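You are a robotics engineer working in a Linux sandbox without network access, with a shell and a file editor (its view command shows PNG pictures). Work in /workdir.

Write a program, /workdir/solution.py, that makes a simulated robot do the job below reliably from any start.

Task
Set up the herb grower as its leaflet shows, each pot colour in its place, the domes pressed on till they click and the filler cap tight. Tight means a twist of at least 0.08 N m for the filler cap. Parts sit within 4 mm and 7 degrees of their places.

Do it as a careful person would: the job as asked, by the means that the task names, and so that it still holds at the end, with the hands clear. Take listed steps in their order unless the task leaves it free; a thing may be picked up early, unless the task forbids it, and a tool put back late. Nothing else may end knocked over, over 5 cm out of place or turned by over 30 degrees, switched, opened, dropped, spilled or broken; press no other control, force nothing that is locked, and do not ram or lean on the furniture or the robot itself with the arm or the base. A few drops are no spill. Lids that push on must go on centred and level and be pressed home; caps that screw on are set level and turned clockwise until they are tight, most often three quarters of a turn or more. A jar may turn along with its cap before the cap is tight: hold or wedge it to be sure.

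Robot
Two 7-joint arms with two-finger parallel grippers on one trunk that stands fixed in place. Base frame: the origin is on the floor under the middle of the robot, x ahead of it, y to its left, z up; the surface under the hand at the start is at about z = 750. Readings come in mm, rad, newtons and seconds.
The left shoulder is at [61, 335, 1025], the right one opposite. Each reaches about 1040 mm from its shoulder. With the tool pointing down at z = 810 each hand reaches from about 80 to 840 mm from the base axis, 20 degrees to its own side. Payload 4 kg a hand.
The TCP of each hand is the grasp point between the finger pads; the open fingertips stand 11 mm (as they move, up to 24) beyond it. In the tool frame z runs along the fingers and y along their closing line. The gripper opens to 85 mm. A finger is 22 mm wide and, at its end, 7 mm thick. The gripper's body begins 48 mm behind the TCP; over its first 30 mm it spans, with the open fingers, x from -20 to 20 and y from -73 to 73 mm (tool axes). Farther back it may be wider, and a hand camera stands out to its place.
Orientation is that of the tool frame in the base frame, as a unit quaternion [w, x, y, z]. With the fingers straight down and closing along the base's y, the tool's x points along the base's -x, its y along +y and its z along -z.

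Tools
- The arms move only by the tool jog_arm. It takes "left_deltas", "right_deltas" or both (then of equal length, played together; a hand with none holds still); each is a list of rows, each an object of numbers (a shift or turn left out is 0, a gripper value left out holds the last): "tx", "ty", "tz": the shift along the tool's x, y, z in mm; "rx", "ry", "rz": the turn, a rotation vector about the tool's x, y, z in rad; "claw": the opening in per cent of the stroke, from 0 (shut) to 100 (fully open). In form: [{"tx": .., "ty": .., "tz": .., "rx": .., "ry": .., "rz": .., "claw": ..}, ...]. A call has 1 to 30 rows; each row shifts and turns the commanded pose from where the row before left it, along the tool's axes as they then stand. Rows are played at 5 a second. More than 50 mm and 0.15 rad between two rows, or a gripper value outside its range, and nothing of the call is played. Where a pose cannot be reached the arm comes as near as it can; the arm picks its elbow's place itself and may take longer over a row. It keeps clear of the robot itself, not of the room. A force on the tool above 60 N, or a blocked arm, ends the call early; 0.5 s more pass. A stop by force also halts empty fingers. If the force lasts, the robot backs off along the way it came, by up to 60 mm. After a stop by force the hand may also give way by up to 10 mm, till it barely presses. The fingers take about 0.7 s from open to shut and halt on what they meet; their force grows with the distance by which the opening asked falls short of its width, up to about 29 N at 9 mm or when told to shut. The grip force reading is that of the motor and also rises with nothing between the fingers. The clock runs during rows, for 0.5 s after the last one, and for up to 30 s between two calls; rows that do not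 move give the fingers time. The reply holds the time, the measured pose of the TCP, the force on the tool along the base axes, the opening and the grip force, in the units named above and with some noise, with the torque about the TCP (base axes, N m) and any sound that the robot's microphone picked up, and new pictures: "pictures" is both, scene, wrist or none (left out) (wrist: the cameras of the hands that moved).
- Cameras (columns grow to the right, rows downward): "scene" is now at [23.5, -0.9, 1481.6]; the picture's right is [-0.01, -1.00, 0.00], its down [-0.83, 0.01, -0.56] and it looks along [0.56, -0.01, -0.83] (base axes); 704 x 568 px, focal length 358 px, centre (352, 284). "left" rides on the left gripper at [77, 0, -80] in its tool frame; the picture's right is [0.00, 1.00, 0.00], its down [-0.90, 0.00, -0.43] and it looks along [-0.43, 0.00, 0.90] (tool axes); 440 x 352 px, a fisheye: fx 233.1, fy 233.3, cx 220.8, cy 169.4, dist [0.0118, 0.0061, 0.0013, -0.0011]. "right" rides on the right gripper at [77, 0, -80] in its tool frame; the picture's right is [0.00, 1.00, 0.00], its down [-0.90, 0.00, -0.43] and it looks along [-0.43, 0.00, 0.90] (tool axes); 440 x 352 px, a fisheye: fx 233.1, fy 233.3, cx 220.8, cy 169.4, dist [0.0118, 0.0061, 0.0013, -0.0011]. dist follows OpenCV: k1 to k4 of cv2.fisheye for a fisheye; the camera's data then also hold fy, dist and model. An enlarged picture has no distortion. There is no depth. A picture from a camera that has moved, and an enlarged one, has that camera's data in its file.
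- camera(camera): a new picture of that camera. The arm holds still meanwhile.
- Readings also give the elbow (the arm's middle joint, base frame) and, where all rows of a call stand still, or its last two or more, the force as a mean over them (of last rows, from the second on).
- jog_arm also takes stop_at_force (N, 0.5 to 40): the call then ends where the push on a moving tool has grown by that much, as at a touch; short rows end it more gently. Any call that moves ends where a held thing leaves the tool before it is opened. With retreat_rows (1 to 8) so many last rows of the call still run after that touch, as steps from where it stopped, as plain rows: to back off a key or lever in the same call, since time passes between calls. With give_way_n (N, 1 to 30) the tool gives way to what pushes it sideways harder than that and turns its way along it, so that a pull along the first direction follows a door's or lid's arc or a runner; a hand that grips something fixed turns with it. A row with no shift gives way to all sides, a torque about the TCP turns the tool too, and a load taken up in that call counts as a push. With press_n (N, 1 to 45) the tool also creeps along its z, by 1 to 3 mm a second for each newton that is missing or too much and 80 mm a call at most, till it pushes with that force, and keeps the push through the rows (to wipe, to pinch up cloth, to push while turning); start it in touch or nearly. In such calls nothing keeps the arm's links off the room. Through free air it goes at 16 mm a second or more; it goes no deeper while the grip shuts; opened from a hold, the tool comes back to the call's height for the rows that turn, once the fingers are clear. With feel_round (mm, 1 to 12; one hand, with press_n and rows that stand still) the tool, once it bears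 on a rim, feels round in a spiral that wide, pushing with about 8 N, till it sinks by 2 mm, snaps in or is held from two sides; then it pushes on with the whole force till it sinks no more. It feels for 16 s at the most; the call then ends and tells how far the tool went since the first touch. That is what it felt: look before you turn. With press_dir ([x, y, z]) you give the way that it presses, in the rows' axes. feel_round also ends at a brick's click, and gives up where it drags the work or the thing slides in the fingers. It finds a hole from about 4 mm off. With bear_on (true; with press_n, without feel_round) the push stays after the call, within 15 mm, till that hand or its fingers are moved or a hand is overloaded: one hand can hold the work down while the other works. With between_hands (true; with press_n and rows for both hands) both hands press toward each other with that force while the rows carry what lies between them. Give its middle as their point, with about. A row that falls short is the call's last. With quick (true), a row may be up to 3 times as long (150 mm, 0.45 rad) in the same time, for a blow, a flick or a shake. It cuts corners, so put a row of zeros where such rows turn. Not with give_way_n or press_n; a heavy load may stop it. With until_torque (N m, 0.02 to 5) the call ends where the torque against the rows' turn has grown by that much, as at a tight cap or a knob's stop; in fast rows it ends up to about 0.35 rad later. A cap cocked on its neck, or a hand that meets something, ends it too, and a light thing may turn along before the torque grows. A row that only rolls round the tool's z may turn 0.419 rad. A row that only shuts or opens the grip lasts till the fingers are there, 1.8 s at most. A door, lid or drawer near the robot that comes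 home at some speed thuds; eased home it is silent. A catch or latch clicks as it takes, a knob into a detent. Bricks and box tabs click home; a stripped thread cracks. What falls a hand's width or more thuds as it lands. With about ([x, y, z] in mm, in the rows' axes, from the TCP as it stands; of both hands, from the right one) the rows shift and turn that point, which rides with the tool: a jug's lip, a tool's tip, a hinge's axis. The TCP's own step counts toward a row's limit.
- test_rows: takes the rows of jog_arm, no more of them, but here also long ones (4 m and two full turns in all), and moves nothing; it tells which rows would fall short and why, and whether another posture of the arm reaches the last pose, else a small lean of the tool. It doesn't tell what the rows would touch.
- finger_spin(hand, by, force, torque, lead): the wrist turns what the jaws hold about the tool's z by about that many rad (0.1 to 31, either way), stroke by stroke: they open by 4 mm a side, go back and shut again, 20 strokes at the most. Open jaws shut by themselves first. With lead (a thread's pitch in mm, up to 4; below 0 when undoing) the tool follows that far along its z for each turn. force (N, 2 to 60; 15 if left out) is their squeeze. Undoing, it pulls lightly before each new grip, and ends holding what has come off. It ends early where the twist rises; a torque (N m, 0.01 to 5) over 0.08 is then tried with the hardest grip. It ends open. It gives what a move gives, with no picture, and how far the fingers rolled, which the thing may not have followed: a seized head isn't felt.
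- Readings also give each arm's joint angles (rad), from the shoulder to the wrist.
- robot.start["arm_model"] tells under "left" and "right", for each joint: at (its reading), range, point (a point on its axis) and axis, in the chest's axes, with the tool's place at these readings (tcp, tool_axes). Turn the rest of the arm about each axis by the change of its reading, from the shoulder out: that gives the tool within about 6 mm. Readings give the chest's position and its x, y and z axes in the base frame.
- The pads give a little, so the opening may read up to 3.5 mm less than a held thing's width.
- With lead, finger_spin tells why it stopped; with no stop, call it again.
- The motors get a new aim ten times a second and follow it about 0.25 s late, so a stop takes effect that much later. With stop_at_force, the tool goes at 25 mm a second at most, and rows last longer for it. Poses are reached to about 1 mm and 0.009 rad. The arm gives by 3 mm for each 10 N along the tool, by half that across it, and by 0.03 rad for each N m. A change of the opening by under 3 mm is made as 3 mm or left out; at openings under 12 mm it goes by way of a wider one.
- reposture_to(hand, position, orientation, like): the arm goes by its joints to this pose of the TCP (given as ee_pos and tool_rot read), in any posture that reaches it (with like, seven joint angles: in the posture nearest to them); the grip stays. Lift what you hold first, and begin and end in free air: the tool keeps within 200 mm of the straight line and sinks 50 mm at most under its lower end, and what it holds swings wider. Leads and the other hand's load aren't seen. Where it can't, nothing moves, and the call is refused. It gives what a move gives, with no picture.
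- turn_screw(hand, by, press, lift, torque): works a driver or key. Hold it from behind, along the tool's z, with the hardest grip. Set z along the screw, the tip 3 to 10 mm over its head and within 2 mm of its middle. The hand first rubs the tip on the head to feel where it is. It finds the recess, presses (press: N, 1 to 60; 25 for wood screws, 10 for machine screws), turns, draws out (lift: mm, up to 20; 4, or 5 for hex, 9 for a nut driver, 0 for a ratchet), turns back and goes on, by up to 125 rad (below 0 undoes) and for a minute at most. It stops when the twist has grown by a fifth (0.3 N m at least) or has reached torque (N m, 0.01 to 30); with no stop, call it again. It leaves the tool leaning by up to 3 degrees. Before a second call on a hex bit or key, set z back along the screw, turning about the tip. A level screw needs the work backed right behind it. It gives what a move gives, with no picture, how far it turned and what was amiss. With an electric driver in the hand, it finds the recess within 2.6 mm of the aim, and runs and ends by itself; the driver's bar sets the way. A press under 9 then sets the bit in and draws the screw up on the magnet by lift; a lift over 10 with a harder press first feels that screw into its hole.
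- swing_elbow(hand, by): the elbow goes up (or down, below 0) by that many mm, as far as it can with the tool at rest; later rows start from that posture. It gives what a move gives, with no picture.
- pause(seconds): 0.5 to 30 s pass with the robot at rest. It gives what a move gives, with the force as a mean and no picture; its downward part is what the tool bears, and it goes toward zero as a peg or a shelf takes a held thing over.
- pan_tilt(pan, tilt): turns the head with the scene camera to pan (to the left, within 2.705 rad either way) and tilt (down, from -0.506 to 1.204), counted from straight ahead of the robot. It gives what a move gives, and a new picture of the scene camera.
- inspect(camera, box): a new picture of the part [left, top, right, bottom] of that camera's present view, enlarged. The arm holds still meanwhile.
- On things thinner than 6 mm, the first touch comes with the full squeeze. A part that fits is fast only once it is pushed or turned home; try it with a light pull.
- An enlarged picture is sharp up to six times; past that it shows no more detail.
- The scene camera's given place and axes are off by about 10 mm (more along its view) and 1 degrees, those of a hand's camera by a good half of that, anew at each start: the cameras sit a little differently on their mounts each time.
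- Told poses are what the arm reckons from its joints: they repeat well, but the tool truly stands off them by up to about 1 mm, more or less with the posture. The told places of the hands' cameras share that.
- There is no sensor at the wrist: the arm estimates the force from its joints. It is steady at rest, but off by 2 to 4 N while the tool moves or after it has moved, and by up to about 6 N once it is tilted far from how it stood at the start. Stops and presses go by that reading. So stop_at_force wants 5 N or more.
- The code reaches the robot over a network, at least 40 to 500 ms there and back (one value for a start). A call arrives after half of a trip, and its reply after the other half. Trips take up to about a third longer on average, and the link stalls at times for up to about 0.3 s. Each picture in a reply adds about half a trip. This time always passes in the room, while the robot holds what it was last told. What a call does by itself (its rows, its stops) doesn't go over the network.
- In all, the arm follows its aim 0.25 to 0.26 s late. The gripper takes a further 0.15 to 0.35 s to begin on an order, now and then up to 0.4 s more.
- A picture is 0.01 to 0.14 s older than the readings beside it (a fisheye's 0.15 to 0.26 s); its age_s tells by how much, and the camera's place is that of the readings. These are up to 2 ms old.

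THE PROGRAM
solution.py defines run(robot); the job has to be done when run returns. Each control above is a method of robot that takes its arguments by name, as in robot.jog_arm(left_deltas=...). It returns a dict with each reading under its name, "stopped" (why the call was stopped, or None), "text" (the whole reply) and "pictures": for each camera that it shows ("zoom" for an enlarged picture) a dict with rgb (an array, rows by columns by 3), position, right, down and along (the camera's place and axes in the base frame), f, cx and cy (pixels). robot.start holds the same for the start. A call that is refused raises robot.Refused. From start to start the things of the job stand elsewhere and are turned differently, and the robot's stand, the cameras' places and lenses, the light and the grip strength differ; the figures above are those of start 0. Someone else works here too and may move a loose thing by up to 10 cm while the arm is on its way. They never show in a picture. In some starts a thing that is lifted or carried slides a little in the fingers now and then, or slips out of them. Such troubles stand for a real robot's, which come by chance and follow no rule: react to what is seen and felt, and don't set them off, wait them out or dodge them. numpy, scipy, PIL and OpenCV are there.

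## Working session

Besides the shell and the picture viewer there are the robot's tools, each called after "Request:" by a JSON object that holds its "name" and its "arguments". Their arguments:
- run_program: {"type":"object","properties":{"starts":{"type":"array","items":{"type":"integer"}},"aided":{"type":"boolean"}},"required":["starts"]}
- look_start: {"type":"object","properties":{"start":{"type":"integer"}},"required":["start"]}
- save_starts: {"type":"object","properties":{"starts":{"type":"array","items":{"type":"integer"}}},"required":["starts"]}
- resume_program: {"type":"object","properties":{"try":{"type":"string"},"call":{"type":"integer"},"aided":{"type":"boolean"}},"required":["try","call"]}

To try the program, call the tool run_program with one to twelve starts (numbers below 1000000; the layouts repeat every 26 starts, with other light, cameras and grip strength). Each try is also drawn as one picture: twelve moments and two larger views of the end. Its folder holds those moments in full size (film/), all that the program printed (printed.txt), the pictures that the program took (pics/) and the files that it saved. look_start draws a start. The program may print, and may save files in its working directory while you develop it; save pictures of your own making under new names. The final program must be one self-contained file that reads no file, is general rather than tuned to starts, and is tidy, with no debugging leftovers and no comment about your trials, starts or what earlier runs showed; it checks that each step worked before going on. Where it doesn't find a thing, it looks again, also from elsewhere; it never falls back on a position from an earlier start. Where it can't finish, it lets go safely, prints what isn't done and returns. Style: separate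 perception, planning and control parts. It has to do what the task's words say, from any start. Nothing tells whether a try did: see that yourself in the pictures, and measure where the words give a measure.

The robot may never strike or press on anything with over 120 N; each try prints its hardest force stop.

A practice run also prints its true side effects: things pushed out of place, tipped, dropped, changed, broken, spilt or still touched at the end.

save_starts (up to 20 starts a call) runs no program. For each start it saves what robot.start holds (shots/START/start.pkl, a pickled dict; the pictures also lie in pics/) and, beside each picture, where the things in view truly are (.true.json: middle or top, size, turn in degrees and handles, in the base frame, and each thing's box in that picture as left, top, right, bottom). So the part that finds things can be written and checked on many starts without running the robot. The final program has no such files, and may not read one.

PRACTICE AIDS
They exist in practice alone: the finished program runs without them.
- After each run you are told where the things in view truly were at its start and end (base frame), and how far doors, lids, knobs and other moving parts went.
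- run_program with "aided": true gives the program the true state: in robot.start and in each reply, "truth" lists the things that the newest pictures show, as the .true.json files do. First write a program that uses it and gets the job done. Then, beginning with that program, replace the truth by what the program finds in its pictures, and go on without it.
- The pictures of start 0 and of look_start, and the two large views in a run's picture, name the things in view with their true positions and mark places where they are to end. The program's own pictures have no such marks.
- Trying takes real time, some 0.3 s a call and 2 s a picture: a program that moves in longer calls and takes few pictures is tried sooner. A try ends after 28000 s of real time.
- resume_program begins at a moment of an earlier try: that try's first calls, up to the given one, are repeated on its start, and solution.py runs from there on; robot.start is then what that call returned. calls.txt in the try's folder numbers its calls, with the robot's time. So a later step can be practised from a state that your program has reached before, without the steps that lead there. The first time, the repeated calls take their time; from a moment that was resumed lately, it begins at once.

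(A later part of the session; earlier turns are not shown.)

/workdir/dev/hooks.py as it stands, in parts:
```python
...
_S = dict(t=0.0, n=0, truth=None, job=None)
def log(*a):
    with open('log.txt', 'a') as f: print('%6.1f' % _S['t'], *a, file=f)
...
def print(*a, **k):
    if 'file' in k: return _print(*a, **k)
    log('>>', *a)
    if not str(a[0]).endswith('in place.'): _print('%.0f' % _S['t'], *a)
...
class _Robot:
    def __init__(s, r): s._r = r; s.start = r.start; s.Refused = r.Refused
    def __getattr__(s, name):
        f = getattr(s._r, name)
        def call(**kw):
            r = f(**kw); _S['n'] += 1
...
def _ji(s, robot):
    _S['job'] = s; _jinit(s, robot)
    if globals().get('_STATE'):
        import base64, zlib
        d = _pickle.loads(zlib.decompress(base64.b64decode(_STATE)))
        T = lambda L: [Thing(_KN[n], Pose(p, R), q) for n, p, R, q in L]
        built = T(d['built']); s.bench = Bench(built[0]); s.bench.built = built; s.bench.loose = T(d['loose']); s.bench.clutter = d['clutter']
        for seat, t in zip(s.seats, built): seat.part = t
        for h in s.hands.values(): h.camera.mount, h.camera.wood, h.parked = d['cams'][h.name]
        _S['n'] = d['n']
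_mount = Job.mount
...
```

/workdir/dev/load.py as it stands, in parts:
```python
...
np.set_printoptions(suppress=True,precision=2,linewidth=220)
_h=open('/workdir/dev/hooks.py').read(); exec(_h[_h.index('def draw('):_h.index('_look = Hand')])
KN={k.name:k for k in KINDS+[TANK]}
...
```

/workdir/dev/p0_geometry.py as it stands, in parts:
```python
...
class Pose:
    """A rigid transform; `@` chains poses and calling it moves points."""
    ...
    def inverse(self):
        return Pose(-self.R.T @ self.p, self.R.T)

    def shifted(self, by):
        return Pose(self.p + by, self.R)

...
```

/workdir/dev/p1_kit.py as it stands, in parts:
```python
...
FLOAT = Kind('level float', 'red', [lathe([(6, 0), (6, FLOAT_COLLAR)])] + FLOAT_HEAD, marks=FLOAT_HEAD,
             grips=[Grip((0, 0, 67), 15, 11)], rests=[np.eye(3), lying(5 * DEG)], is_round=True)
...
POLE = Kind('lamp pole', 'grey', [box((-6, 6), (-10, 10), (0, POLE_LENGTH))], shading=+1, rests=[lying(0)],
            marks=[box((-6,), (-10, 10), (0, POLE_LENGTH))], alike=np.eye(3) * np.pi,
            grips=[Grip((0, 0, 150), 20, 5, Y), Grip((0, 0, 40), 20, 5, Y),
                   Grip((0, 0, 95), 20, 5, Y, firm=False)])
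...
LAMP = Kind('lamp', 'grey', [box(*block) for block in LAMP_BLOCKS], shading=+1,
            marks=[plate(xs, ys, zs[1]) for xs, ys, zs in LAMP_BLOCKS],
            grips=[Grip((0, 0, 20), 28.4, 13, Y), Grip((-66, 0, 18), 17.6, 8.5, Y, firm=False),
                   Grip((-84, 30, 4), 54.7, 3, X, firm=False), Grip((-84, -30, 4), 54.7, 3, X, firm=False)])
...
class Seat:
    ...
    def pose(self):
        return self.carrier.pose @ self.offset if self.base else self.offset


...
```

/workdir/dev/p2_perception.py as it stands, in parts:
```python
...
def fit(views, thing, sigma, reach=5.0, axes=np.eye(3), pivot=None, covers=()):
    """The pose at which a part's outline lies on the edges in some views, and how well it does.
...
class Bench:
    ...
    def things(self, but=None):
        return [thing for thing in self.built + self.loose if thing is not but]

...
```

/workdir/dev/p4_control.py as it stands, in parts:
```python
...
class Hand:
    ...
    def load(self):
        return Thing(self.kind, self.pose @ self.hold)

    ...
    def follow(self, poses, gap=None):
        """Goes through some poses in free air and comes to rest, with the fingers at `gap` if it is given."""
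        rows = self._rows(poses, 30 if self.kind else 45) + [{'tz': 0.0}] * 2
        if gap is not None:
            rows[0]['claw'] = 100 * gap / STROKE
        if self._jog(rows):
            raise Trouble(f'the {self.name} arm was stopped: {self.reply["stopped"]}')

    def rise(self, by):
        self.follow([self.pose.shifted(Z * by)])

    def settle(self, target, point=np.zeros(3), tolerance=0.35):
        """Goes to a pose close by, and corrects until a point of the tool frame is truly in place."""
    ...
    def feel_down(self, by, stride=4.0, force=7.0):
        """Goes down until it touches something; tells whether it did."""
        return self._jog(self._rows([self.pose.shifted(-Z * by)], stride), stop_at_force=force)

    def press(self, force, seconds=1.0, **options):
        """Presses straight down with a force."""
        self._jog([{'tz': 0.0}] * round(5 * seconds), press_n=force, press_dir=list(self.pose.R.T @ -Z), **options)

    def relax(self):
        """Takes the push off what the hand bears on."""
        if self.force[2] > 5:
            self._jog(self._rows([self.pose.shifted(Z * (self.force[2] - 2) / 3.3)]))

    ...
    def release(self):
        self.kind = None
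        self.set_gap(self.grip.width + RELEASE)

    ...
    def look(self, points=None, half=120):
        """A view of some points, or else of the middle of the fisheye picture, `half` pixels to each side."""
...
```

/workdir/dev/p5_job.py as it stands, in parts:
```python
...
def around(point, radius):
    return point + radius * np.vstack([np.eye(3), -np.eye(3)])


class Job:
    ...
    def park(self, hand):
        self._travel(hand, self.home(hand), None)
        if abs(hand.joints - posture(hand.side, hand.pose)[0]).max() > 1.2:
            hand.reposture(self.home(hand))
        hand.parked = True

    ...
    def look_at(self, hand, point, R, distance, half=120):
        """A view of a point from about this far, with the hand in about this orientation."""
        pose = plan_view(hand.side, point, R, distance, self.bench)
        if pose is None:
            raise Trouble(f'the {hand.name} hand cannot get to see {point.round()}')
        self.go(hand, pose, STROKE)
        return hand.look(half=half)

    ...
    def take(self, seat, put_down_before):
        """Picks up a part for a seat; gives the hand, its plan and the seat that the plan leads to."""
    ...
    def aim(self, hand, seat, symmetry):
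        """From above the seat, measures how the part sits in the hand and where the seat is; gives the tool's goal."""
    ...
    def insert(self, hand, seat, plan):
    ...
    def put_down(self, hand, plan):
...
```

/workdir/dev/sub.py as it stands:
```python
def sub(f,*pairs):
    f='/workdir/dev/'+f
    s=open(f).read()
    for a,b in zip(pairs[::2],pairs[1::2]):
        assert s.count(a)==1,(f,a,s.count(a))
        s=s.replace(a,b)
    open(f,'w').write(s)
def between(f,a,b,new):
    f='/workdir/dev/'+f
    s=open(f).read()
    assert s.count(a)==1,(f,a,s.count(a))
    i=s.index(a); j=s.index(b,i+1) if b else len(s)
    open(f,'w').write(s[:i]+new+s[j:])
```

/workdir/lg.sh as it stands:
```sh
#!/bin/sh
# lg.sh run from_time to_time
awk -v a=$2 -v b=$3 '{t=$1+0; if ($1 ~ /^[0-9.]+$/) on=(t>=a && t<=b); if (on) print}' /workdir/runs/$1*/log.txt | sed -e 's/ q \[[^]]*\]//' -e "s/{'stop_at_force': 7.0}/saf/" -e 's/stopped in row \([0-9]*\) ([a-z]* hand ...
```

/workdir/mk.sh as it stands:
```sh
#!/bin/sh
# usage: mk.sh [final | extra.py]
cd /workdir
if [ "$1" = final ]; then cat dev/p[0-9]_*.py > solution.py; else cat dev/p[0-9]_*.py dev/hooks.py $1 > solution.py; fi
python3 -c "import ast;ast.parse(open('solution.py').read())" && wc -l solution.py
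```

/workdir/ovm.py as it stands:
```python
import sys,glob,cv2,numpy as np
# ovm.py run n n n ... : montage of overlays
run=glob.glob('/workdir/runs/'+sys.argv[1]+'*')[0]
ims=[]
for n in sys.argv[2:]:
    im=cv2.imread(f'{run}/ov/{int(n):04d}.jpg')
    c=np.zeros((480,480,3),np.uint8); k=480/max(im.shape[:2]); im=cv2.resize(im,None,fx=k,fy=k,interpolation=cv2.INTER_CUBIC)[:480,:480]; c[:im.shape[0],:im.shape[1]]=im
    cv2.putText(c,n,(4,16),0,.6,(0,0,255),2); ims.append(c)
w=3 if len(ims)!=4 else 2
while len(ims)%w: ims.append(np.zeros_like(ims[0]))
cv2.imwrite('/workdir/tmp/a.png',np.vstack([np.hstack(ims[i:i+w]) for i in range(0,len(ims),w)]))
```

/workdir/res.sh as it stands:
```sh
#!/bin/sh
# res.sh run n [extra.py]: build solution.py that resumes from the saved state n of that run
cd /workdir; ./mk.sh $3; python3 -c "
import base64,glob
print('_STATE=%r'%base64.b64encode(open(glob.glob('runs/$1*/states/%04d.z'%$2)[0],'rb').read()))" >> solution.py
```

Request:
{"name": "resume_program", "arguments": {"try": "011_start2", "call": 383, "aided": true}}

```text
start 2: the program ran to its end; ended at 559 s after 0 calls; force stops 0; side effects: none; picture: runs/012_start2/film.png
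truly, at the start (base frame, mm): pot deck middle [410.0, 188.0, 765.0], turned -94.0 degrees; green net pot middle [882.0, 347.0, 776.0], turned -122.0 degrees; seedling plug middle [395.0, -414.0, 777.0], turned 109.0 degrees; purple net pot middle [543.0, 178.0, 776.0], turned 162.0 degrees; seedling plug middle [659.0, -457.0, 777.0], turned -155.0 degrees; yellow net pot middle [725.0, -115.0, 776.0], turned 160.0 degrees; seedling plug middle [862.0, -359.0, 777.0], turned -136.0 degrees; yellow net pot middle [682.0, 185.0, 776.0], turned -46.0 degrees; seedling plug middle [350.0, -500.0, 777.0], turned -35.0 degrees; green net pot middle [757.0, 316.0, 776.0], turned 119.0 degrees; seedling plug middle [699.0, -206.0, 777.0], turned -94.0 degrees; level float middle [581.0, -397.0, 790.0], turned -45.0 degrees; lamp pole middle [505.0, 374.0, 756.0], turned -106.0 degrees; grow lamp middle [690.0, -331.0, 766.0], turned -92.0 degrees; grow dome middle [375.0, -61.0, 768.0], turned -67.0 degrees; grow dome middle [358.0, -194.0, 768.0], turned 180.0 degrees
truly, at the end (base frame, mm): pot deck middle [565.0, -90.0, 827.0], turned -90.0 degrees; green net pot middle [534.0, -131.0, 810.0], turned 167.0 degrees; seedling plug middle [597.0, -166.0, 815.0], turned 139.0 degrees; purple net pot middle [600.0, -89.0, 810.0], turned 163.0 degrees; seedling plug middle [602.0, -89.0, 815.0], turned -122.0 degrees; yellow net pot middle [598.0, -166.0, 810.0], turned 135.0 degrees; seedling plug middle [530.0, -51.0, 815.0], turned -93.0 degrees; yellow net pot middle [532.0, -51.0, 810.0], turned -74.0 degrees; seedling plug middle [534.0, -131.0, 815.0], turned 26.0 degrees; green net pot middle [599.0, -15.0, 810.0], turned 86.0 degrees; seedling plug middle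 [599.0, -16.0, 815.0], turned -82.0 degrees; level float middle [581.0, -397.0, 790.0], turned -45.0 degrees; lamp pole middle [505.0, 374.0, 756.0], turned -106.0 degrees; grow lamp middle [690.0, -331.0, 766.0], turned -92.0 degrees; grow dome middle [599.0, -15.0, 847.0], turned -82.0 degrees; grow dome middle [598.0, -166.0, 847.0], turned 165.0 degrees
ot.start['pictures'][name]
                ~~~~~~~~~~~~~~~~~~~~~~~^^^^^^
KeyError: 'left'
```

```bash
cd /workdir; python3 - <<'EOF'
import sys; sys.path.insert(0,'dev')
from sub import *
sub('hooks.py',"    def __init__(s, r): s._r = r; s.start = r.start; s.Refused = r.Refused",
"""    def __init__(s, r):
        s._r = r; s.start = r.start; s.Refused = r.Refused
        if globals().get('_STATE'):
            s.start = dict(r.pause(seconds=0.5)); s.start['pictures'] = {n: r.camera(camera=n)['pictures'][n] for n in ('left', 'right')}""",
"        _S['n'] = d['n']","        _S['n'] = d['n'] + 3")
EOF
./res.sh 011_start2 383 dev/e5.py
```

```text
1796 solution.py
```

Request:
{"name": "resume_program", "arguments": {"try": "011_start2", "call": 383, "aided": true}}

```text
start 2: the program ran to its end; ended at 678 s after 43 calls; force stops 0; side effects: none; picture: runs/013_start2/film.png
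truly, at the start (base frame, mm): pot deck middle [410.0, 188.0, 765.0], turned -94.0 degrees; green net pot middle [882.0, 347.0, 776.0], turned -122.0 degrees; seedling plug middle [395.0, -414.0, 777.0], turned 109.0 degrees; purple net pot middle [543.0, 178.0, 776.0], turned 162.0 degrees; seedling plug middle [659.0, -457.0, 777.0], turned -155.0 degrees; yellow net pot middle [725.0, -115.0, 776.0], turned 160.0 degrees; seedling plug middle [862.0, -359.0, 777.0], turned -136.0 degrees; yellow net pot middle [682.0, 185.0, 776.0], turned -46.0 degrees; seedling plug middle [350.0, -500.0, 777.0], turned -35.0 degrees; green net pot middle [757.0, 316.0, 776.0], turned 119.0 degrees; seedling plug middle [699.0, -206.0, 777.0], turned -94.0 degrees; level float middle [581.0, -397.0, 790.0], turned -45.0 degrees; lamp pole middle [505.0, 374.0, 756.0], turned -106.0 degrees; grow lamp middle [690.0, -331.0, 766.0], turned -92.0 degrees; grow dome middle [375.0, -61.0, 768.0], turned -67.0 degrees; grow dome middle [358.0, -194.0, 768.0], turned 180.0 degrees
truly, at the end (base frame, mm): pot deck middle [565.0, -90.0, 827.0], turned -90.0 degrees; green net pot middle [533.0, -130.0, 810.0], turned 165.0 degrees; seedling plug middle [597.0, -165.0, 815.0], turned 139.0 degrees; purple net pot middle [599.0, -89.0, 810.0], turned 163.0 degrees; seedling plug middle [601.0, -88.0, 815.0], turned -121.0 degrees; yellow net pot middle [598.0, -165.0, 810.0], turned 136.0 degrees; seedling plug middle [529.0, -51.0, 815.0], turned -93.0 degrees; yellow net pot middle [531.0, -51.0, 810.0], turned -74.0 degrees; seedling plug middle [533.0, -129.0, 815.0], turned 25.0 degrees; green net pot middle [598.0, -14.0, 810.0], turned 86.0 degrees; seedling plug middle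 [597.0, -15.0, 815.0], turned -82.0 degrees; level float middle [581.0, -397.0, 790.0], turned -45.0 degrees; lamp pole middle [505.0, 374.0, 756.0], turned -106.0 degrees; grow lamp middle [690.0, -331.0, 766.0], turned -92.0 degrees; grow dome middle [598.0, -14.0, 847.0], turned -82.0 degrees; grow dome middle [598.0, -165.0, 847.0], turned 165.0 degrees
```

```bash
cd /workdir; ./lg.sh 013_start2 585 900 260; grep -v "^right\|^left\|^chest\|^head" runs/013_start2/texts.txt | cut -c1-400
```

```text
 585.4 #404 r 4 [ 701. -490.4 821.7] yaw 0 tilt 0 F [0.7, -1.7, 0.8] g 56.0 
 586.6 #405 r 3 [ 701.1 -489.6 797.5] yaw 0 tilt 0 F [1.1, -0.9, 0.0] g 56.0 
 588.4 #406 r 6 saf [ 700.6 -490.2 777.2] yaw 0 tilt 0 F [2.4, -1.1, -1.1] g 56.0 
 590.2 #407 r 1 [ 700.9 -489.7 777.9] yaw 0 tilt 0 F [1.7, -1.2, -0.8] g 29.4 
 594.5 #409 r 18 [ 520.7 -186.5 887.9] yaw 45 tilt -0 F [0.7, -1.7, 0.6] g 29.4 
 594.5 fit 410 filler cap q 0.93 moved [-0.4 -0. -0. ] [0. 0. 0.] 
 594.5 fit 410 pot deck q 0.10 moved [-0.5 0. 0. ] [-0. 0. -0.] true-err [-0.2 0.1 -0.3] tilt 0 yaw -90.0
 596.0 #412 r 3 [ 521.1 -185.7 869.7] yaw 45 tilt -0 F [0.5, -2.1, 0.6] g 29.4 
 596.0 goal [ 521.45 -185.91 855.53] bottom 841.8237473752934
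 598.3 #413 r 12 {'stop_at_force': 5} [ 521.5 -185.6 864.7] yaw 45 tilt -0 F [0.0, -2.1, 1.3] g 29.4 TOUCH9 
 598.3 bottom 836.8237045899045
 599.8 #414 r 5 {'press_n': 6} [ 521.6 -185.3 859.3] yaw 45 tilt -0 F [-0.9, -0.2, 0.4] g 29.4 
 599.8 bottom 831.4237045899044
 601.4 #415 r 5 {'press_n': 12} [ 521.6 -185.2 859.3] yaw 45 tilt -0 F [-3.8, -2.0, 12.2] g 29.4 
 601.4 bottom 831.3963176245015
 602.2 #416 r 1 [ 521.6 -185.3 859.3] yaw 45 tilt -0 F [-2.3, -1.3, 6.4] g 29.4 
 602.2 bottom 831.4237045899044
 623.3 #417 fing r 0 {'by': 5, 'force': 25, 'torque': 0.15, 'lead': 2} [ 521.7 -185.2 857.1] yaw -61 tilt 0 F [1.5, -1.2, -0.6] g 44.8 {'fingers rolled': 4.992, 'strokes': 3} 
 623.3 fit 418 filler cap q 0.98 moved [ 0.6 -0.2 -1.7] [ 0. 0. -0.] 
 623.3 cap bottom 829.7620124513214 0.9840425531914894 None [0.09, 0.18, -0.14]
 644.8 #419 fing r 0 {'by': 5, 'force': 25, 'torque': 0.15, 'lead': 2} [ 521.7 -184.9 855.7] yaw -167 tilt -0 F [0.7, -1.7, -0.4] g 44.8 {'fingers rolled': 4.992, 'strokes': 3} 
 644.8 fit 420 filler cap q 0.98 moved [-0.3 0.3 -2.9] [-0. -0. 0.] 
 644.8 cap bottom 826.8718080664489 0.9821428571428571 None [0.14, -0.05, -0.18]
 672.2 #421 fing r 0 {'by': 5, 'force': 25, 'torque': 0.15, 'lead': 2} [ 521.5 -184.5 854.2] yaw -83 tilt -0 F [0.5, -2.2, -0.6] g 44.5 {'fingers rolled': 2.461, 'strokes': 3} the twist at the wrist rose to the torque asked for
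 672.2 fit 422 filler cap q 0.99 moved [-0.1 0.5 -1. ] [ 0. 0. -0.] 
 672.2 cap bottom 825.8632716445777 0.9940119760479041 the twist at the wrist rose to the torque asked for [0.31, -0.09, -0.02]
 673.5 #423 r 3 [ 521.8 -184.4 899.9] yaw -83 tilt -0 F [2.0, -1.5, -1.2] g 44.5 
 677.8 #425 r 18 [ 496. -199.2 864.6] yaw 30 tilt 12 F [0.4, -1.1, 0.4] g 84.8 
 677.8 fit 426 filler cap q 0.94 moved [-0.3 0.2 0.1] [-0. 0. 0.] 
#417 time_s: 623.3
fingers rolled: 4.992
strokes: 3
#419 time_s: 644.8
fingers rolled: 4.992
strokes: 3
#421 time_s: 672.2
fingers rolled: 2.461
strokes: 3
stopped: the twist at the wrist rose to the torque asked for
```

```bash
cd /workdir; cat > dev/e6.py <<'EOF'

def experiment(robot):
    J = Job(robot)
    for kind in (FLOAT, POLE, LAMP):
        seat = [s for s in J.seats if s.kind is kind][0]
        hand, plan = J.take(seat, False)
        if plan.seat is not seat:
            J.put_down(hand, plan); hand, plan = J.take(seat, True)
        goal = J.aim(hand, seat, plan.symmetry)
        hand.look(half=130)
        tip = (goal.inverse() @ seat.pose).p
        hand.follow([Pose((*goal.p[:2], hand.pose.p[2]), goal.R)])
        hand.settle(goal.shifted(Z * (seat.entry + 6)), tip, 0.5)
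        hand.look(around(seat.pose.p + Z * seat.entry, 25))
        log('goal', goal.p, 'bottom', hand.load.bottom)
        t = hand.feel_down(12, 1.0, 6)
        log('bottom', hand.load.bottom, t)
        if t:
            hand.look(around(seat.pose.p + Z * seat.entry, 25))
            hand.press(6); log('bottom', hand.load.bottom)
            if hand.pose.p[2] > goal.p[2] + seat.entry - 3:
                hand.press(8, feel_round=2); log('bottom', hand.load.bottom)
        if hand.pose.p[2] > goal.p[2] + seat.entry - 3:
            hand.look(around(seat.pose.p + Z * seat.entry, 25))
            return
        t = hand.feel_down(hand.pose.p[2] - goal.p[2] + 10, 3.0, 6)
        log('bottom', hand.load.bottom, t)
        if seat.push:
            for f in (8, 15, 25):
                hand.press(f); log('bottom', hand.load.bottom, hand.sounds)
        hand.relax(); log('bottom', hand.load.bottom)
        thing = seat.part = hand.load
        hand.release()
        J.bench.built.append(thing)
        hand.rise(45)
        view = J.look_at(hand, thing.middle, hand.pose.R, 130 + thing.kind.size * 0.8, 100)
        fit([view], thing, (2, 2, 2, 0.02, 0.02, 0.02), 4.0, covers=J.bench.things(but=thing))
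    for hand in J.hands.values(): J.park(hand)
    robot._r.camera(camera='scene')
EOF
./res.sh 011_start2 417 dev/e6.py
```

```text
1807 solution.py
```

Request:
{"name": "resume_program", "arguments": {"try": "013_start2", "call": 426, "aided": true}}

```text
start 2: the program ran to its end; ended at 832 s after 104 calls; force stops 0; side effects: none; picture: runs/014_start2/film.png
truly, at the start (base frame, mm): pot deck middle [410.0, 188.0, 765.0], turned -94.0 degrees; green net pot middle [882.0, 347.0, 776.0], turned -122.0 degrees; seedling plug middle [395.0, -414.0, 777.0], turned 109.0 degrees; purple net pot middle [543.0, 178.0, 776.0], turned 162.0 degrees; seedling plug middle [659.0, -457.0, 777.0], turned -155.0 degrees; yellow net pot middle [725.0, -115.0, 776.0], turned 160.0 degrees; seedling plug middle [862.0, -359.0, 777.0], turned -136.0 degrees; yellow net pot middle [682.0, 185.0, 776.0], turned -46.0 degrees; seedling plug middle [350.0, -500.0, 777.0], turned -35.0 degrees; green net pot middle [757.0, 316.0, 776.0], turned 119.0 degrees; seedling plug middle [699.0, -206.0, 777.0], turned -94.0 degrees; level float middle [581.0, -397.0, 790.0], turned -45.0 degrees; lamp pole middle [505.0, 374.0, 756.0], turned -106.0 degrees; grow lamp middle [690.0, -331.0, 766.0], turned -92.0 degrees; grow dome middle [375.0, -61.0, 768.0], turned -67.0 degrees; grow dome middle [358.0, -194.0, 768.0], turned 180.0 degrees
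truly, at the end (base frame, mm): pot deck middle [565.0, -90.0, 827.0], turned -90.0 degrees; green net pot middle [533.0, -130.0, 810.0], turned 165.0 degrees; seedling plug middle [597.0, -165.0, 815.0], turned 139.0 degrees; purple net pot middle [599.0, -89.0, 810.0], turned 163.0 degrees; seedling plug middle [601.0, -88.0, 815.0], turned -121.0 degrees; yellow net pot middle [598.0, -165.0, 810.0], turned 136.0 degrees; seedling plug middle [529.0, -51.0, 815.0], turned -93.0 degrees; yellow net pot middle [531.0, -51.0, 810.0], turned -74.0 degrees; seedling plug middle [533.0, -129.0, 815.0], turned 25.0 degrees; green net pot middle [597.0, -14.0, 810.0], turned 86.0 degrees; seedling plug middle [597.0, -15.0, 815.0], turned -82.0 degrees; level float middle [520.0, 6.0, 815.0], turned 16.0 degrees; lamp pole middle [648.0, -90.0, 875.0], turned 90.0 degrees; grow lamp middle [596.0, -89.0, 956.0], turned -90.0 degrees; grow dome middle [597.0, -14.0, 847.0], turned -82.0 degrees; grow dome middle [598.0, -165.0, 847.0], turned 165.0 degrees
```

```bash
cd /workdir; ./lg.sh 014_start2 585 1900 230
```

```text
 682.1 #422 r 7 [ 593.3 -388.7 904.1] yaw 30 tilt -0 F [2.2, 0.0, 0.3] g 84.8 
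 682.1 notice [423] 0.8s level float [ 581.2 -396.6 790. ] 0.88; rack [ 504.8 -386.5 762.5] 0.85
 682.1 plan level float [ 581.2 -396.6 790. ] 0.7s cost 1.1 side -1 pick [ 581.2 -396.6 830.3] yaw 15 tilt 0 gap 41 drop 0.0 -> seat [521.5 6.2 854. ] yaw 75 tilt -0
 685.3 #425 r 5 [ 581.2 -396.1 889.7] yaw 15 tilt -0 F [0.9, -1.3, 1.3] g 41.3 
 686.5 #426 r 3 [ 581.5 -397.1 864.3] yaw 15 tilt 0 F [0.5, -1.3, 0.0] g 41.3 
 688.8 #427 r 9 saf [ 581.8 -397.2 829.2] yaw 15 tilt 0 F [0.1, -1.6, 0.3] g 41.3 
 690.2 #428 r 1 [ 581.9 -396.9 830.3] yaw 15 tilt 0 F [0.1, -1.7, 0.2] g 14.7 
 695.3 #430 r 22 [521.3 6.7 930. ] yaw 75 tilt 0 F [0.8, -2.0, -1.2] g 14.7 
 695.3 fit 431 level float q 1.00 moved [-0.1 0.2 0. ] [ 0. 0. -0.] true-err [-0. -0.2 -0.3] tilt 0 yaw 15.0
 695.3 fit 431 pot deck q 0.52 moved [-2.2 -1.2 0. ] [0. 0. 0.] true-err [-1.9 -1.1 -0.3] tilt 0 yaw -90.0
 696.8 #433 r 3 [519.6 5.4 929.7] yaw 75 tilt 0 F [0.5, -2.7, -1.0] g 14.7 
 697.9 #434 r 3 [518.9 6.3 909.5] yaw 75 tilt 0 F [1.4, -1.4, 0.7] g 14.7 
 699.1 #435 r 3 [520.2 6.2 910. ] yaw 75 tilt 0 F [0.7, -1.3, 1.1] g 14.7 
 700.2 #436 r 3 [519.2 5.4 910.2] yaw 75 tilt 0 F [1.3, 0.1, 0.8] g 14.7 
 701.4 #437 r 3 [520. 5.5 910.4] yaw 75 tilt 0 F [1.1, -0.3, 0.2] g 14.7 
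 701.4 goal [519.62 5.94 853.98] bottom 830.0885144732196
 704.5 #439 r 12 {'stop_at_force': 6} [520.2 5.5 898.2] yaw 75 tilt 0 F [2.5, -1.1, 0.6] g 14.7 
 704.5 bottom 817.8885144732196 False
 708.6 #440 r 19 {'stop_at_force': 6} [519.5 5.7 855.3] yaw 75 tilt 0 F [0.5, -1.0, 0.5] g 14.7 TOUCH18 
 708.6 bottom 774.9885144732195 True
 708.6 bottom 774.9885144732195
 709.8 #441 r 1 [519.5 5.7 855.2] yaw 75 tilt 0 F [0.6, -0.8, -0.3] g 25.6 
 711.0 #442 r 3 [519.8 5.9 900.9] yaw 75 tilt 0 F [-0.3, -1.4, -0.6] g 25.6 
 712.8 #444 r 3 [520.3 10.1 909.9] yaw 75 tilt 0 F [1.0, -0.6, -1.1] g 85.1 
 712.8 fit 445 level float q 0.98 moved [ 0. 0.3 -0.1] [-0. 0.1 -0. ] true-err [-0.8 -0.8 -0.1] tilt 0 yaw 16.0
 712.8 plan lamp pole [504.5 374.6 756. ] 3.1s cost 0.9 side 1 pick [504.5 374.6 775.6] yaw -16 tilt 0 gap 46 drop 0.0 -> STOP [500. 230. 775.6] yaw -90 tilt 0
 719.6 #447 r 15 [ 419.6 -519.4 1080.6] yaw 0 tilt 10 F [1.9, 0.0, 1.3] g 85.1 
 723.8 #448 repo r 0 {'position': [420.0, -520.0, 1080.0]} [ 420.4 -520.3 1080.2] yaw 0 tilt 10 F [1.5, -1.2, -0.7] g 85.1 
 726.0 #450 l 8 [555.5 359.7 948.7] yaw -16 tilt 0 F [1.6, 0.7, 0.9] g 85.1 
 726.0 notice [451] 0.8s lamp pole [504.5 374.4 756. ] tilt 90 0.94; dome [625.7 306.5 768.5] 0.60
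 726.0 plan lamp pole [504.5 374.4 756. ] 3.1s cost 0.9 side 1 pick [504.5 374.4 775.6] yaw -16 tilt 0 gap 46 drop 0.0 -> STOP [500. 230. 775.6] yaw -90 tilt 0
 731.9 #453 l 6 [503.6 375.1 821.5] yaw -16 tilt 0 F [1.4, 0.9, 2.5] g 46.4 
 733.0 #454 l 3 [504.5 374.4 795.5] yaw -16 tilt 0 F [1.3, 1.4, 2.5] g 46.4 
 734.6 #455 l 5 saf [505. 373.9 775.8] yaw -16 tilt -0 F [2.2, 1.2, 2.5] g 46.4 
 735.9 #456 l 1 [505. 374. 776.1] yaw -16 tilt 0 F [1.8, 1.3, 3.0] g 19.8 
 739.2 #458 l 13 [499.7 229.8 787.2] yaw -90 tilt -0 F [1.1, 2.8, 0.9] g 19.8 
 741.6 #459 l 9 saf [499.3 230. 776.3] yaw -90 tilt 0 F [2.1, 2.0, 2.0] g 19.8 TOUCH9 
 742.9 #460 l 1 [499.3 230. 776.3] yaw -90 tilt -0 F [2.4, 2.1, 1.8] g 30.7 
 744.1 #461 l 3 [499.6 229.8 816.5] yaw -90 tilt 0 F [0.6, 2.1, 0.7] g 30.7 
 744.1 plan lamp pole [499.3 230.6 756.2] 0.2s cost 3.7 side 1 pick [499.1 297.2 774.5] yaw -90 tilt 55 gap 46 drop 0.0 -> seat [631.2 -90. 937.3] yaw -180 tilt -35
 746.6 #463 l 8 [500.6 314.3 937.6] yaw -90 tilt 40 F [0.9, -1.2, 2.7] g 85.1 
 746.6 notice [464] 0.4s lamp pole [499.4 230.2 756. ] tilt 90 0.73; dome [588.7 165.2 768.5] 0.64; dome [431.9 171.1 768.5] 0.52
 746.6 plan lamp pole [499.4 230.2 756. ] 0.2s cost 3.7 side 1 pick [499.1 296.8 774.4] yaw -90 tilt 55 gap 46 drop 0.0 -> seat [631.2 -90. 937.3] yaw -180 tilt -35
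 748.8 #466 l 5 [498.4 296.8 819.8] yaw -90 tilt 55 F [-0.7, -2.3, 5.8] g 46.4 
 750.0 #467 l 3 [499.4 296.6 796. ] yaw -90 tilt 55 F [0.6, -0.5, 3.8] g 46.4 
 751.8 #468 l 6 saf [498.8 297. 773.1] yaw -90 tilt 55 F [1.3, -1.4, 4.9] g 46.4 
 753.6 #469 l 1 [499.6 296.7 773.3] yaw -90 tilt 55 F [1.2, -1.6, 5.1] g 19.8 
 760.3 #471 l 30 [ 633. -89.3 1007.9] yaw -180 tilt -35 F [0.5, 1.0, 1.5] g 19.8 
 760.3 fit 472 lamp pole q 0.24 moved [-0. -0.4 -0.2] [-0.3 0. 0. ] true-err [-0.8 -1.1 -0.3] tilt 180 yaw 90.0
 760.3 fit 472 tank q 0.62 moved [0.2 0.3 0. ] [-0. 0. 0.] 
 761.7 #474 l 3 [ 632. -89.6 1008.5] yaw 180 tilt -35 F [2.4, 0.1, 1.5] g 19.8 
 762.9 #475 l 3 [632.8 -89.4 986.4] yaw -180 tilt -35 F [1.1, 1.2, 2.2] g 19.8 
 764.0 #476 l 3 [632.1 -89.2 986.6] yaw -180 tilt -35 F [2.5, 0.7, 1.8] g 19.8 
 764.0 goal [632.48 -89.63 937.22] bottom 825.0306215492602
 767.1 #478 l 12 {'stop_at_force': 6} [632.3 -89.4 974.2] yaw -180 tilt -35 F [1.7, 1.6, 2.2] g 19.8 
 767.1 bottom 812.6306215492602 False
 770.6 #479 l 16 {'stop_at_force': 6} [631.7 -89.7 941.2] yaw -180 tilt -35 F [2.7, 1.2, 3.3] g 19.8 TOUCH15 
 770.6 bottom 779.6424943053181 True
 772.2 #480 l 5 {'press_n': 8} [631.4 -89.7 941.1] yaw 180 tilt -35 F [1.2, 1.0, 7.9] g 19.8 
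 772.2 bottom 779.5528292919221 {None}
 773.8 #481 l 5 {'press_n': 15} [631.5 -90. 941. ] yaw -180 tilt -36 F [1.6, 2.8, 13.6] g 19.8 
 773.8 bottom 779.524997502588 {None}
 775.3 #482 l 5 {'press_n': 25} [633.6 -90.2 939.8] yaw -180 tilt -37 F [0.4, 0.1, 23.6] g 19.8 
 775.3 bottom 778.5287969312101 {None}
 776.1 #483 l 1 [632.5 -89.9 940.4] yaw -180 tilt -36 F [2.9, 0.9, 14.4] g 19.8 
 776.1 bottom 779.0615706912594
 778.2 #484 l 1 [632.4 -89.9 940.4] yaw -180 tilt -36 F [2.5, 2.0, 1.8] g 30.7 
 779.4 #485 l 3 [632.4 -89.5 973.4] yaw -180 tilt -35 F [2.0, 1.0, 2.7] g 30.7 
 783.7 #487 l 18 [ 651.5 -12.9 1037.5] yaw -90 tilt 40 F [0.1, -1.4, 3.1] g 84.8 
 783.7 fit 488 lamp pole q 0.50 moved [-0.8 0.1 0. ] [0.2 1. 0.1] true-err [ 1.4 -0.5 -0.7] tilt 180 yaw 90.0
 783.7 plan lamp [ 689.5 -331.2 765.9] 0.3s cost 3.7 side -1 pick [ 734.3 -332.6 783.1] yaw 178 tilt -25 gap 54 drop 0.0 -> seat [643.2 -89.6 974.2] yaw -180 tilt -26
 787.8 #490 l 15 [ 421.5 521.1 1081.2] yaw -0 tilt 10 F [1.0, 0.6, 1.7] g 84.8 
 793.0 #492 r 23 [ 649.9 -308.6 943.6] yaw 150 tilt 0 F [2.2, -2.8, 0.0] g 85.1 
 793.0 notice [493] 0.4s lamp [ 690.4 -331.6 765.9] 0.90
 793.0 plan lamp [ 690.4 -331.6 765.9] 0.1s cost 3.7 side -1 pick [ 735.2 -333.1 783.1] yaw 178 tilt -25 gap 54 drop 0.0 -> seat [643.2 -89.6 974.2] yaw -180 tilt -26
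 795.9 #495 r 8 [ 734.5 -333.9 842.8] yaw 178 tilt -25 F [0.4, -1.0, -0.6] g 54.4 
 797.1 #496 r 3 [ 735.4 -333. 817.5] yaw 178 tilt -25 F [1.4, -1.5, 1.5] g 54.4 
 799.5 #497 r 9 saf [ 735.7 -332.7 782.6] yaw 178 tilt -25 F [1.3, -0.2, 0.2] g 54.4 
 801.3 #498 r 1 [ 735.7 -332.9 782.8] yaw 178 tilt -25 F [1.3, -0.1, 0.5] g 28.5 
 805.8 #500 r 19 [ 643.8 -89.2 1025.1] yaw -180 tilt -26 F [1.5, -0.8, -1.9] g 28.5 
 805.8 fit 501 lamp q 0.52 moved [-0.1 -0.2 -0.1] [-0. -0.1 0.1] true-err [-0.3 -0.5 0.1] tilt 1 yaw -90.0
 805.8 fit 501 lamp pole q 0.00 moved [0. 0. 0.] [0. 0. 0.] true-err [ 2.2 -0.6 -0.7] tilt 180 yaw 90.0
 807.3 #503 r 3 [ 644.7 -89.3 1025. ] yaw -180 tilt -26 F [1.1, -0.3, -2.1] g 28.5 
 808.4 #504 r 3 [ 644.7 -89.5 1005.6] yaw -180 tilt -26 F [0.8, -1.9, -1.1] g 28.5 
 808.4 goal [644.88 -89.51 973.97] bottom 969.3981246913004
 811.5 #506 r 12 {'stop_at_force': 6} [646.1 -89.5 994.3] yaw -180 tilt -26 F [0.8, -0.3, -0.8] g 28.5 
 811.5 bottom 958.1356723278981 False
 814.1 #507 r 11 {'stop_at_force': 6} [646. -89.6 974.9] yaw -180 tilt -26 F [2.1, -0.8, 1.7] g 28.5 TOUCH10 
 814.1 bottom 939.113533916322 True
 815.6 #508 r 5 {'press_n': 8} [645.5 -89.7 974.7] yaw -180 tilt -26 F [2.1, -0.5, 6.7] g 28.5 
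 815.6 bottom 938.6624223222667 {None}
 817.2 #509 r 5 {'press_n': 15} [646. -89.1 974.5] yaw -180 tilt -26 F [1.7, -1.0, 13.5] g 28.5 
 817.2 bottom 938.2549872553152 {None}
 818.8 #510 r 5 {'press_n': 25} [647.9 -88.6 973.6] yaw -180 tilt -27 F [2.5, -1.3, 22.9] g 28.5 
 818.8 bottom 935.8067076227265 {None}
 819.5 #511 r 1 [647.3 -88.5 974.2] yaw -180 tilt -27 F [1.6, -1.6, 13.7] g 28.5 
 819.5 bottom 936.7074939488616
 821.5 #512 r 1 [646.9 -88.6 974.7] yaw -180 tilt -27 F [2.4, -0.7, 0.1] g 40.0 
 822.7 #513 r 3 [ 646.8 -89.8 1007.9] yaw -180 tilt -26 F [1.6, 0.2, -2.7] g 40.0 
 824.6 #515 r 6 [ 497.5 -87.8 1082. ] yaw -180 tilt -26 F [0.9, -0.2, -1.3] g 85.1 
 824.6 fit 516 lamp q 0.63 moved [-3.8 -0.9 -2. ] [ 0.3 1.1 -0. ] true-err [ 1.7 -0.7 -2.4] tilt 2 yaw -90.0
 826.0 #518 l 3 [ 420.4 520. 1080.2] yaw -0 tilt 10 F [2.7, 0.4, 2.6] g 84.8 
 832.0 #520 r 27 [ 419.9 -520.1 1080.6] yaw 0 tilt 10 F [1.8, -0.5, -0.6] g 85.1 
```

```bash
cd /workdir; python3 ovm.py 014_start2 431 472 488 501 516 493; ls runs/014_start2/pics | tail -3; python3 -c "
import cv2
im=cv2.imread('runs/014_start2/film.png'); print(im.shape); cv2.imwrite('tmp/b.png', im[im.shape[0]*3//5:])"
```

```text
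575_zoom.png
581_scene.json
581_scene.png
(1000, 1280, 3)
```

View /workdir/tmp/a.png

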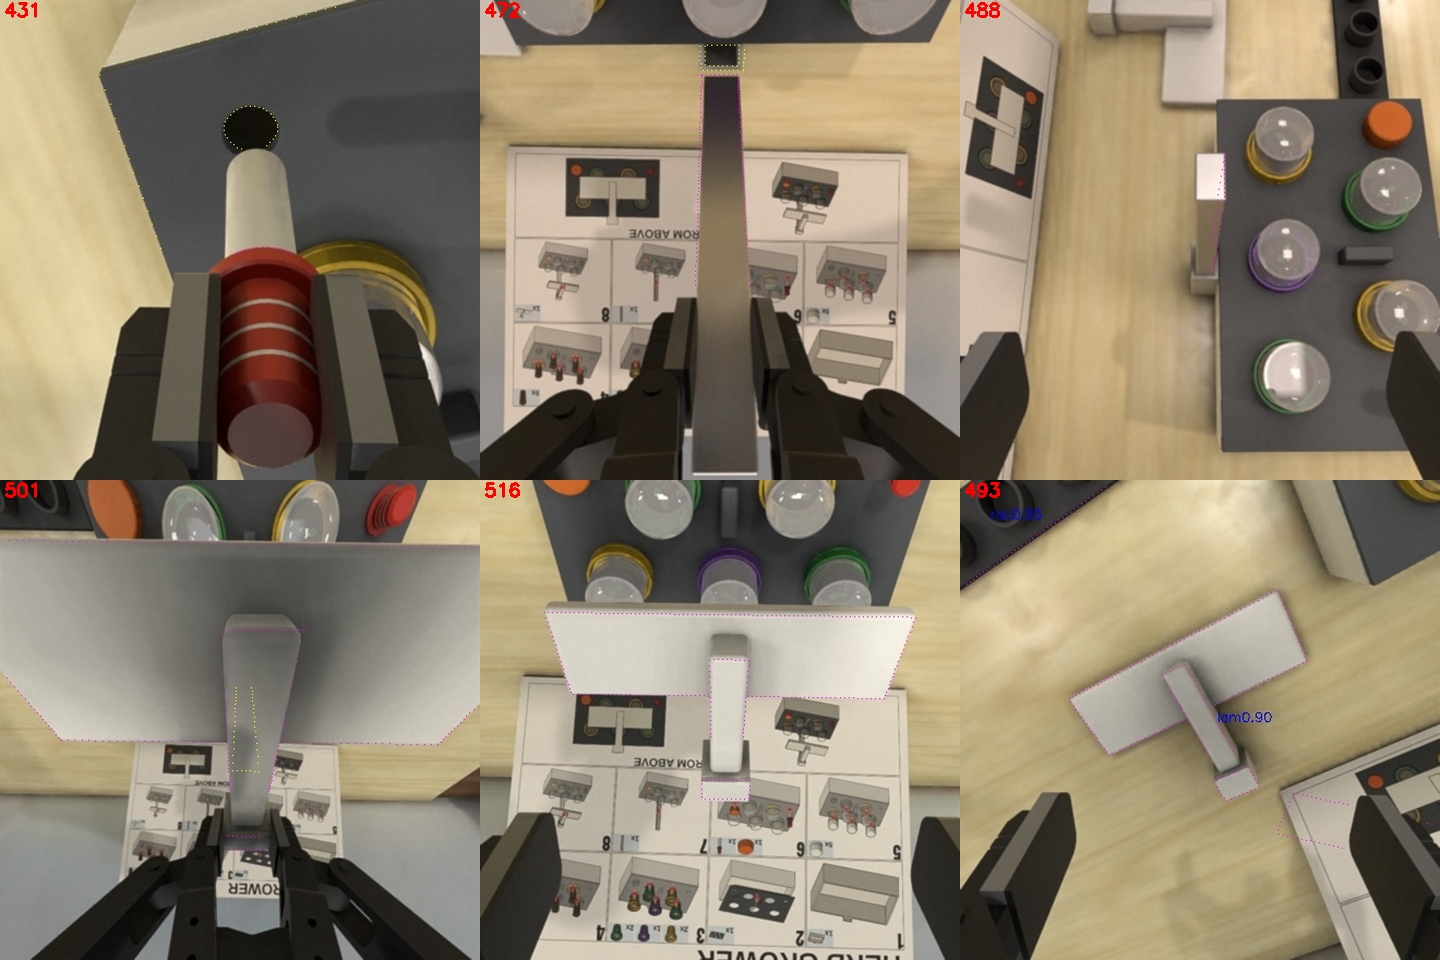

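View /workdir/tmp/b.png

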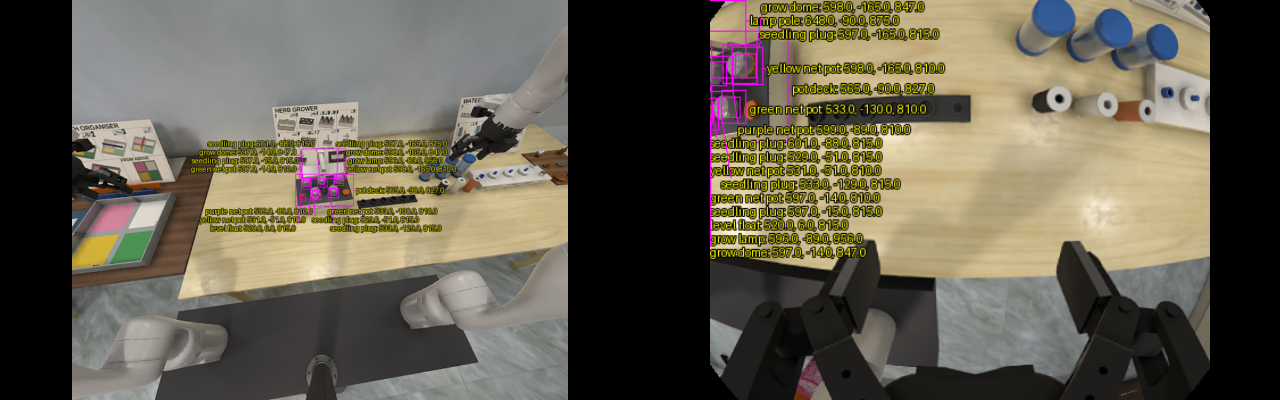

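```bash
cd /workdir; for r in 011_start0 011_start2; do ./lg.sh $r 0 600 200 | grep -A1 -B2 "press_n" | grep -v "^--" | cut -c1-175 | head -32; done
```

```text
 477.5 #286 r 5 saf [600.1 28.7 876. ] yaw -75 tilt -35 F [-0.6, -0.2, 3.4] g 37.2 
 479.1 #287 r 4 saf [600. 28.7 871.9] yaw -75 tilt -35 F [1.6, -0.1, 4.1] g 37.2 TOUCH4 
 486.1 #288 r 5 {'press_n': 28, 'feel_round': 4} [602.7 26.2 864.1] yaw -75 tilt -36 F [-0.2, 0.2, 3.2] g 37.2 {'went': [2.7, -2.6, -7.8], 'heard': 'snap'} S5 (right hand): it
 487.5 #289 r 1 [602.6 26.3 862.9] yaw -75 tilt -36 F [-0.1, -0.9, 3.3] g 49.2 
 516.1 #308 r 5 saf [599.2 -39.3 874. ] yaw 29 tilt -0 F [2.8, -0.9, 3.5] g 38.0 
 517.7 #309 r 4 saf [599.8 -38.5 869.1] yaw 29 tilt 0 F [2.2, -0.7, 4.5] g 38.0 TOUCH4 
 526.9 #310 r 5 {'press_n': 28, 'feel_round': 4} [597.1 -37.7 859.7] yaw 29 tilt -1 F [1.6, -0.6, -0.9] g 38.0 {'went': [-2.7, 0.8, -9.4], 'heard': 'snap'} S5 (right hand): it
 528.3 #311 r 1 [598.1 -37.7 860.1] yaw 29 tilt -1 F [1.7, 0.7, 1.5] g 48.8 
 558.2 #331 r 5 saf [ 597.1 -114.2 874.2] yaw 135 tilt -5 F [2.4, -2.0, 0.8] g 37.2 
 559.8 #332 r 4 saf [ 597.1 -114.4 869.9] yaw 135 tilt -5 F [1.0, -1.0, 1.4] g 37.2 TOUCH4 
 565.4 #333 r 5 {'press_n': 28, 'feel_round': 4} [ 595.3 -111.6 862. ] yaw 135 tilt -6 F [2.2, -0.5, 3.4] g 37.2 {'went': [-1.8, 2.5, -7.7], 'heard': 'snap'} S5 (right hand): 
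 566.8 #334 r 1 [ 596.2 -111.2 861.6] yaw 135 tilt -6 F [2.4, -0.3, 2.9] g 49.2 
 416.6 #284 r 5 saf [600.2 -14.4 872.2] yaw 45 tilt -1 F [2.0, -1.3, 0.6] g 37.8 
 418.1 #285 r 5 saf [600. -14.1 867.6] yaw 45 tilt -0 F [1.1, -1.6, 1.2] g 37.8 TOUCH5 
 423.0 #286 r 5 {'press_n': 28, 'feel_round': 4} [598.4 -16.5 859.6] yaw 45 tilt -1 F [0.0, -0.4, -0.6] g 37.8 {'went': [-1.7, -2.2, -7.9], 'heard': 'snap'} S5 (right hand): i
 424.1 #287 r 1 [598.4 -16.5 859.5] yaw 45 tilt -1 F [-0.1, -0.7, -0.6] g 49.6 
 447.1 #307 r 5 saf [599.1 -91.8 872.6] yaw 30 tilt -0 F [2.3, -0.2, 0.5] g 37.1 
 448.6 #308 r 4 saf [599. -91.8 861.7] yaw 30 tilt -0 F [0.9, -1.3, 1.4] g 37.1 TOUCH4 
 450.2 #309 r 5 {'press_n': 28} [599.8 -90.9 860.2] yaw 30 tilt 0 F [-3.5, -4.1, 26.3] g 37.1 {'heard': 'snap'} 
 451.0 #310 r 1 [599.8 -91. 860.3] yaw 30 tilt -0 F [-2.2, -2.3, 15.8] g 37.1 
 477.7 #332 r 5 saf [ 600. -164.9 874. ] yaw 30 tilt -5 F [2.1, -2.7, 0.4] g 37.8 
 479.0 #333 r 4 saf [ 600.3 -164.8 869.7] yaw 30 tilt -5 F [1.0, -2.2, 1.6] g 37.8 TOUCH4 
 483.9 #334 r 5 {'press_n': 28, 'feel_round': 4} [ 597.1 -166.2 862.2] yaw 30 tilt -5 F [0.3, -2.2, 2.0] g 37.8 {'went': [-2.9, -1.5, -7.5], 'heard': 'snap'} S5 (right hand): 
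 485.1 #335 r 1 [ 598. -165.9 861.5] yaw 30 tilt -5 F [-0.2, -2.4, 0.2] g 49.3 
 509.5 #353 r 5 saf [532.6 -49.4 874.1] yaw 75 tilt -0 F [1.6, -1.3, 0.3] g 37.1 
 510.8 #354 r 4 saf [532.6 -48.7 869.4] yaw 75 tilt -0 F [1.0, -2.4, 0.4] g 37.1 TOUCH4 
 517.8 #355 r 5 {'press_n': 28, 'feel_round': 4} [530.8 -51.1 861.6] yaw 75 tilt -1 F [1.5, -1.5, -0.9] g 37.1 {'went': [-1.9, -2.2, -7.9], 'heard': 'snap'} S5 (right hand): i
 519.0 #356 r 1 [530.8 -51.1 861.4] yaw 75 tilt -1 F [0.4, -1.5, -1.2] g 49.3 
 547.9 #376 r 5 saf [ 531.5 -130.4 873.6] yaw 45 tilt 5 F [1.6, -1.0, -0.3] g 38.1 
 549.0 #377 r 4 saf [ 530.6 -129.8 869.3] yaw 45 tilt 5 F [1.6, -0.7, 0.3] g 38.1 TOUCH3 
 555.2 #378 r 5 {'press_n': 28, 'feel_round': 4} [ 532.8 -131.7 859.2] yaw 45 tilt 5 F [2.1, -0.4, -0.4] g 38.1 {'went': [1.6, -1.9, -9.7], 'heard': 'snap'} S5 (right hand): i
 556.3 #379 r 1 [ 533.4 -131.8 859.2] yaw 45 tilt 5 F [2.1, -1.0, -1.8] g 48.6 
```

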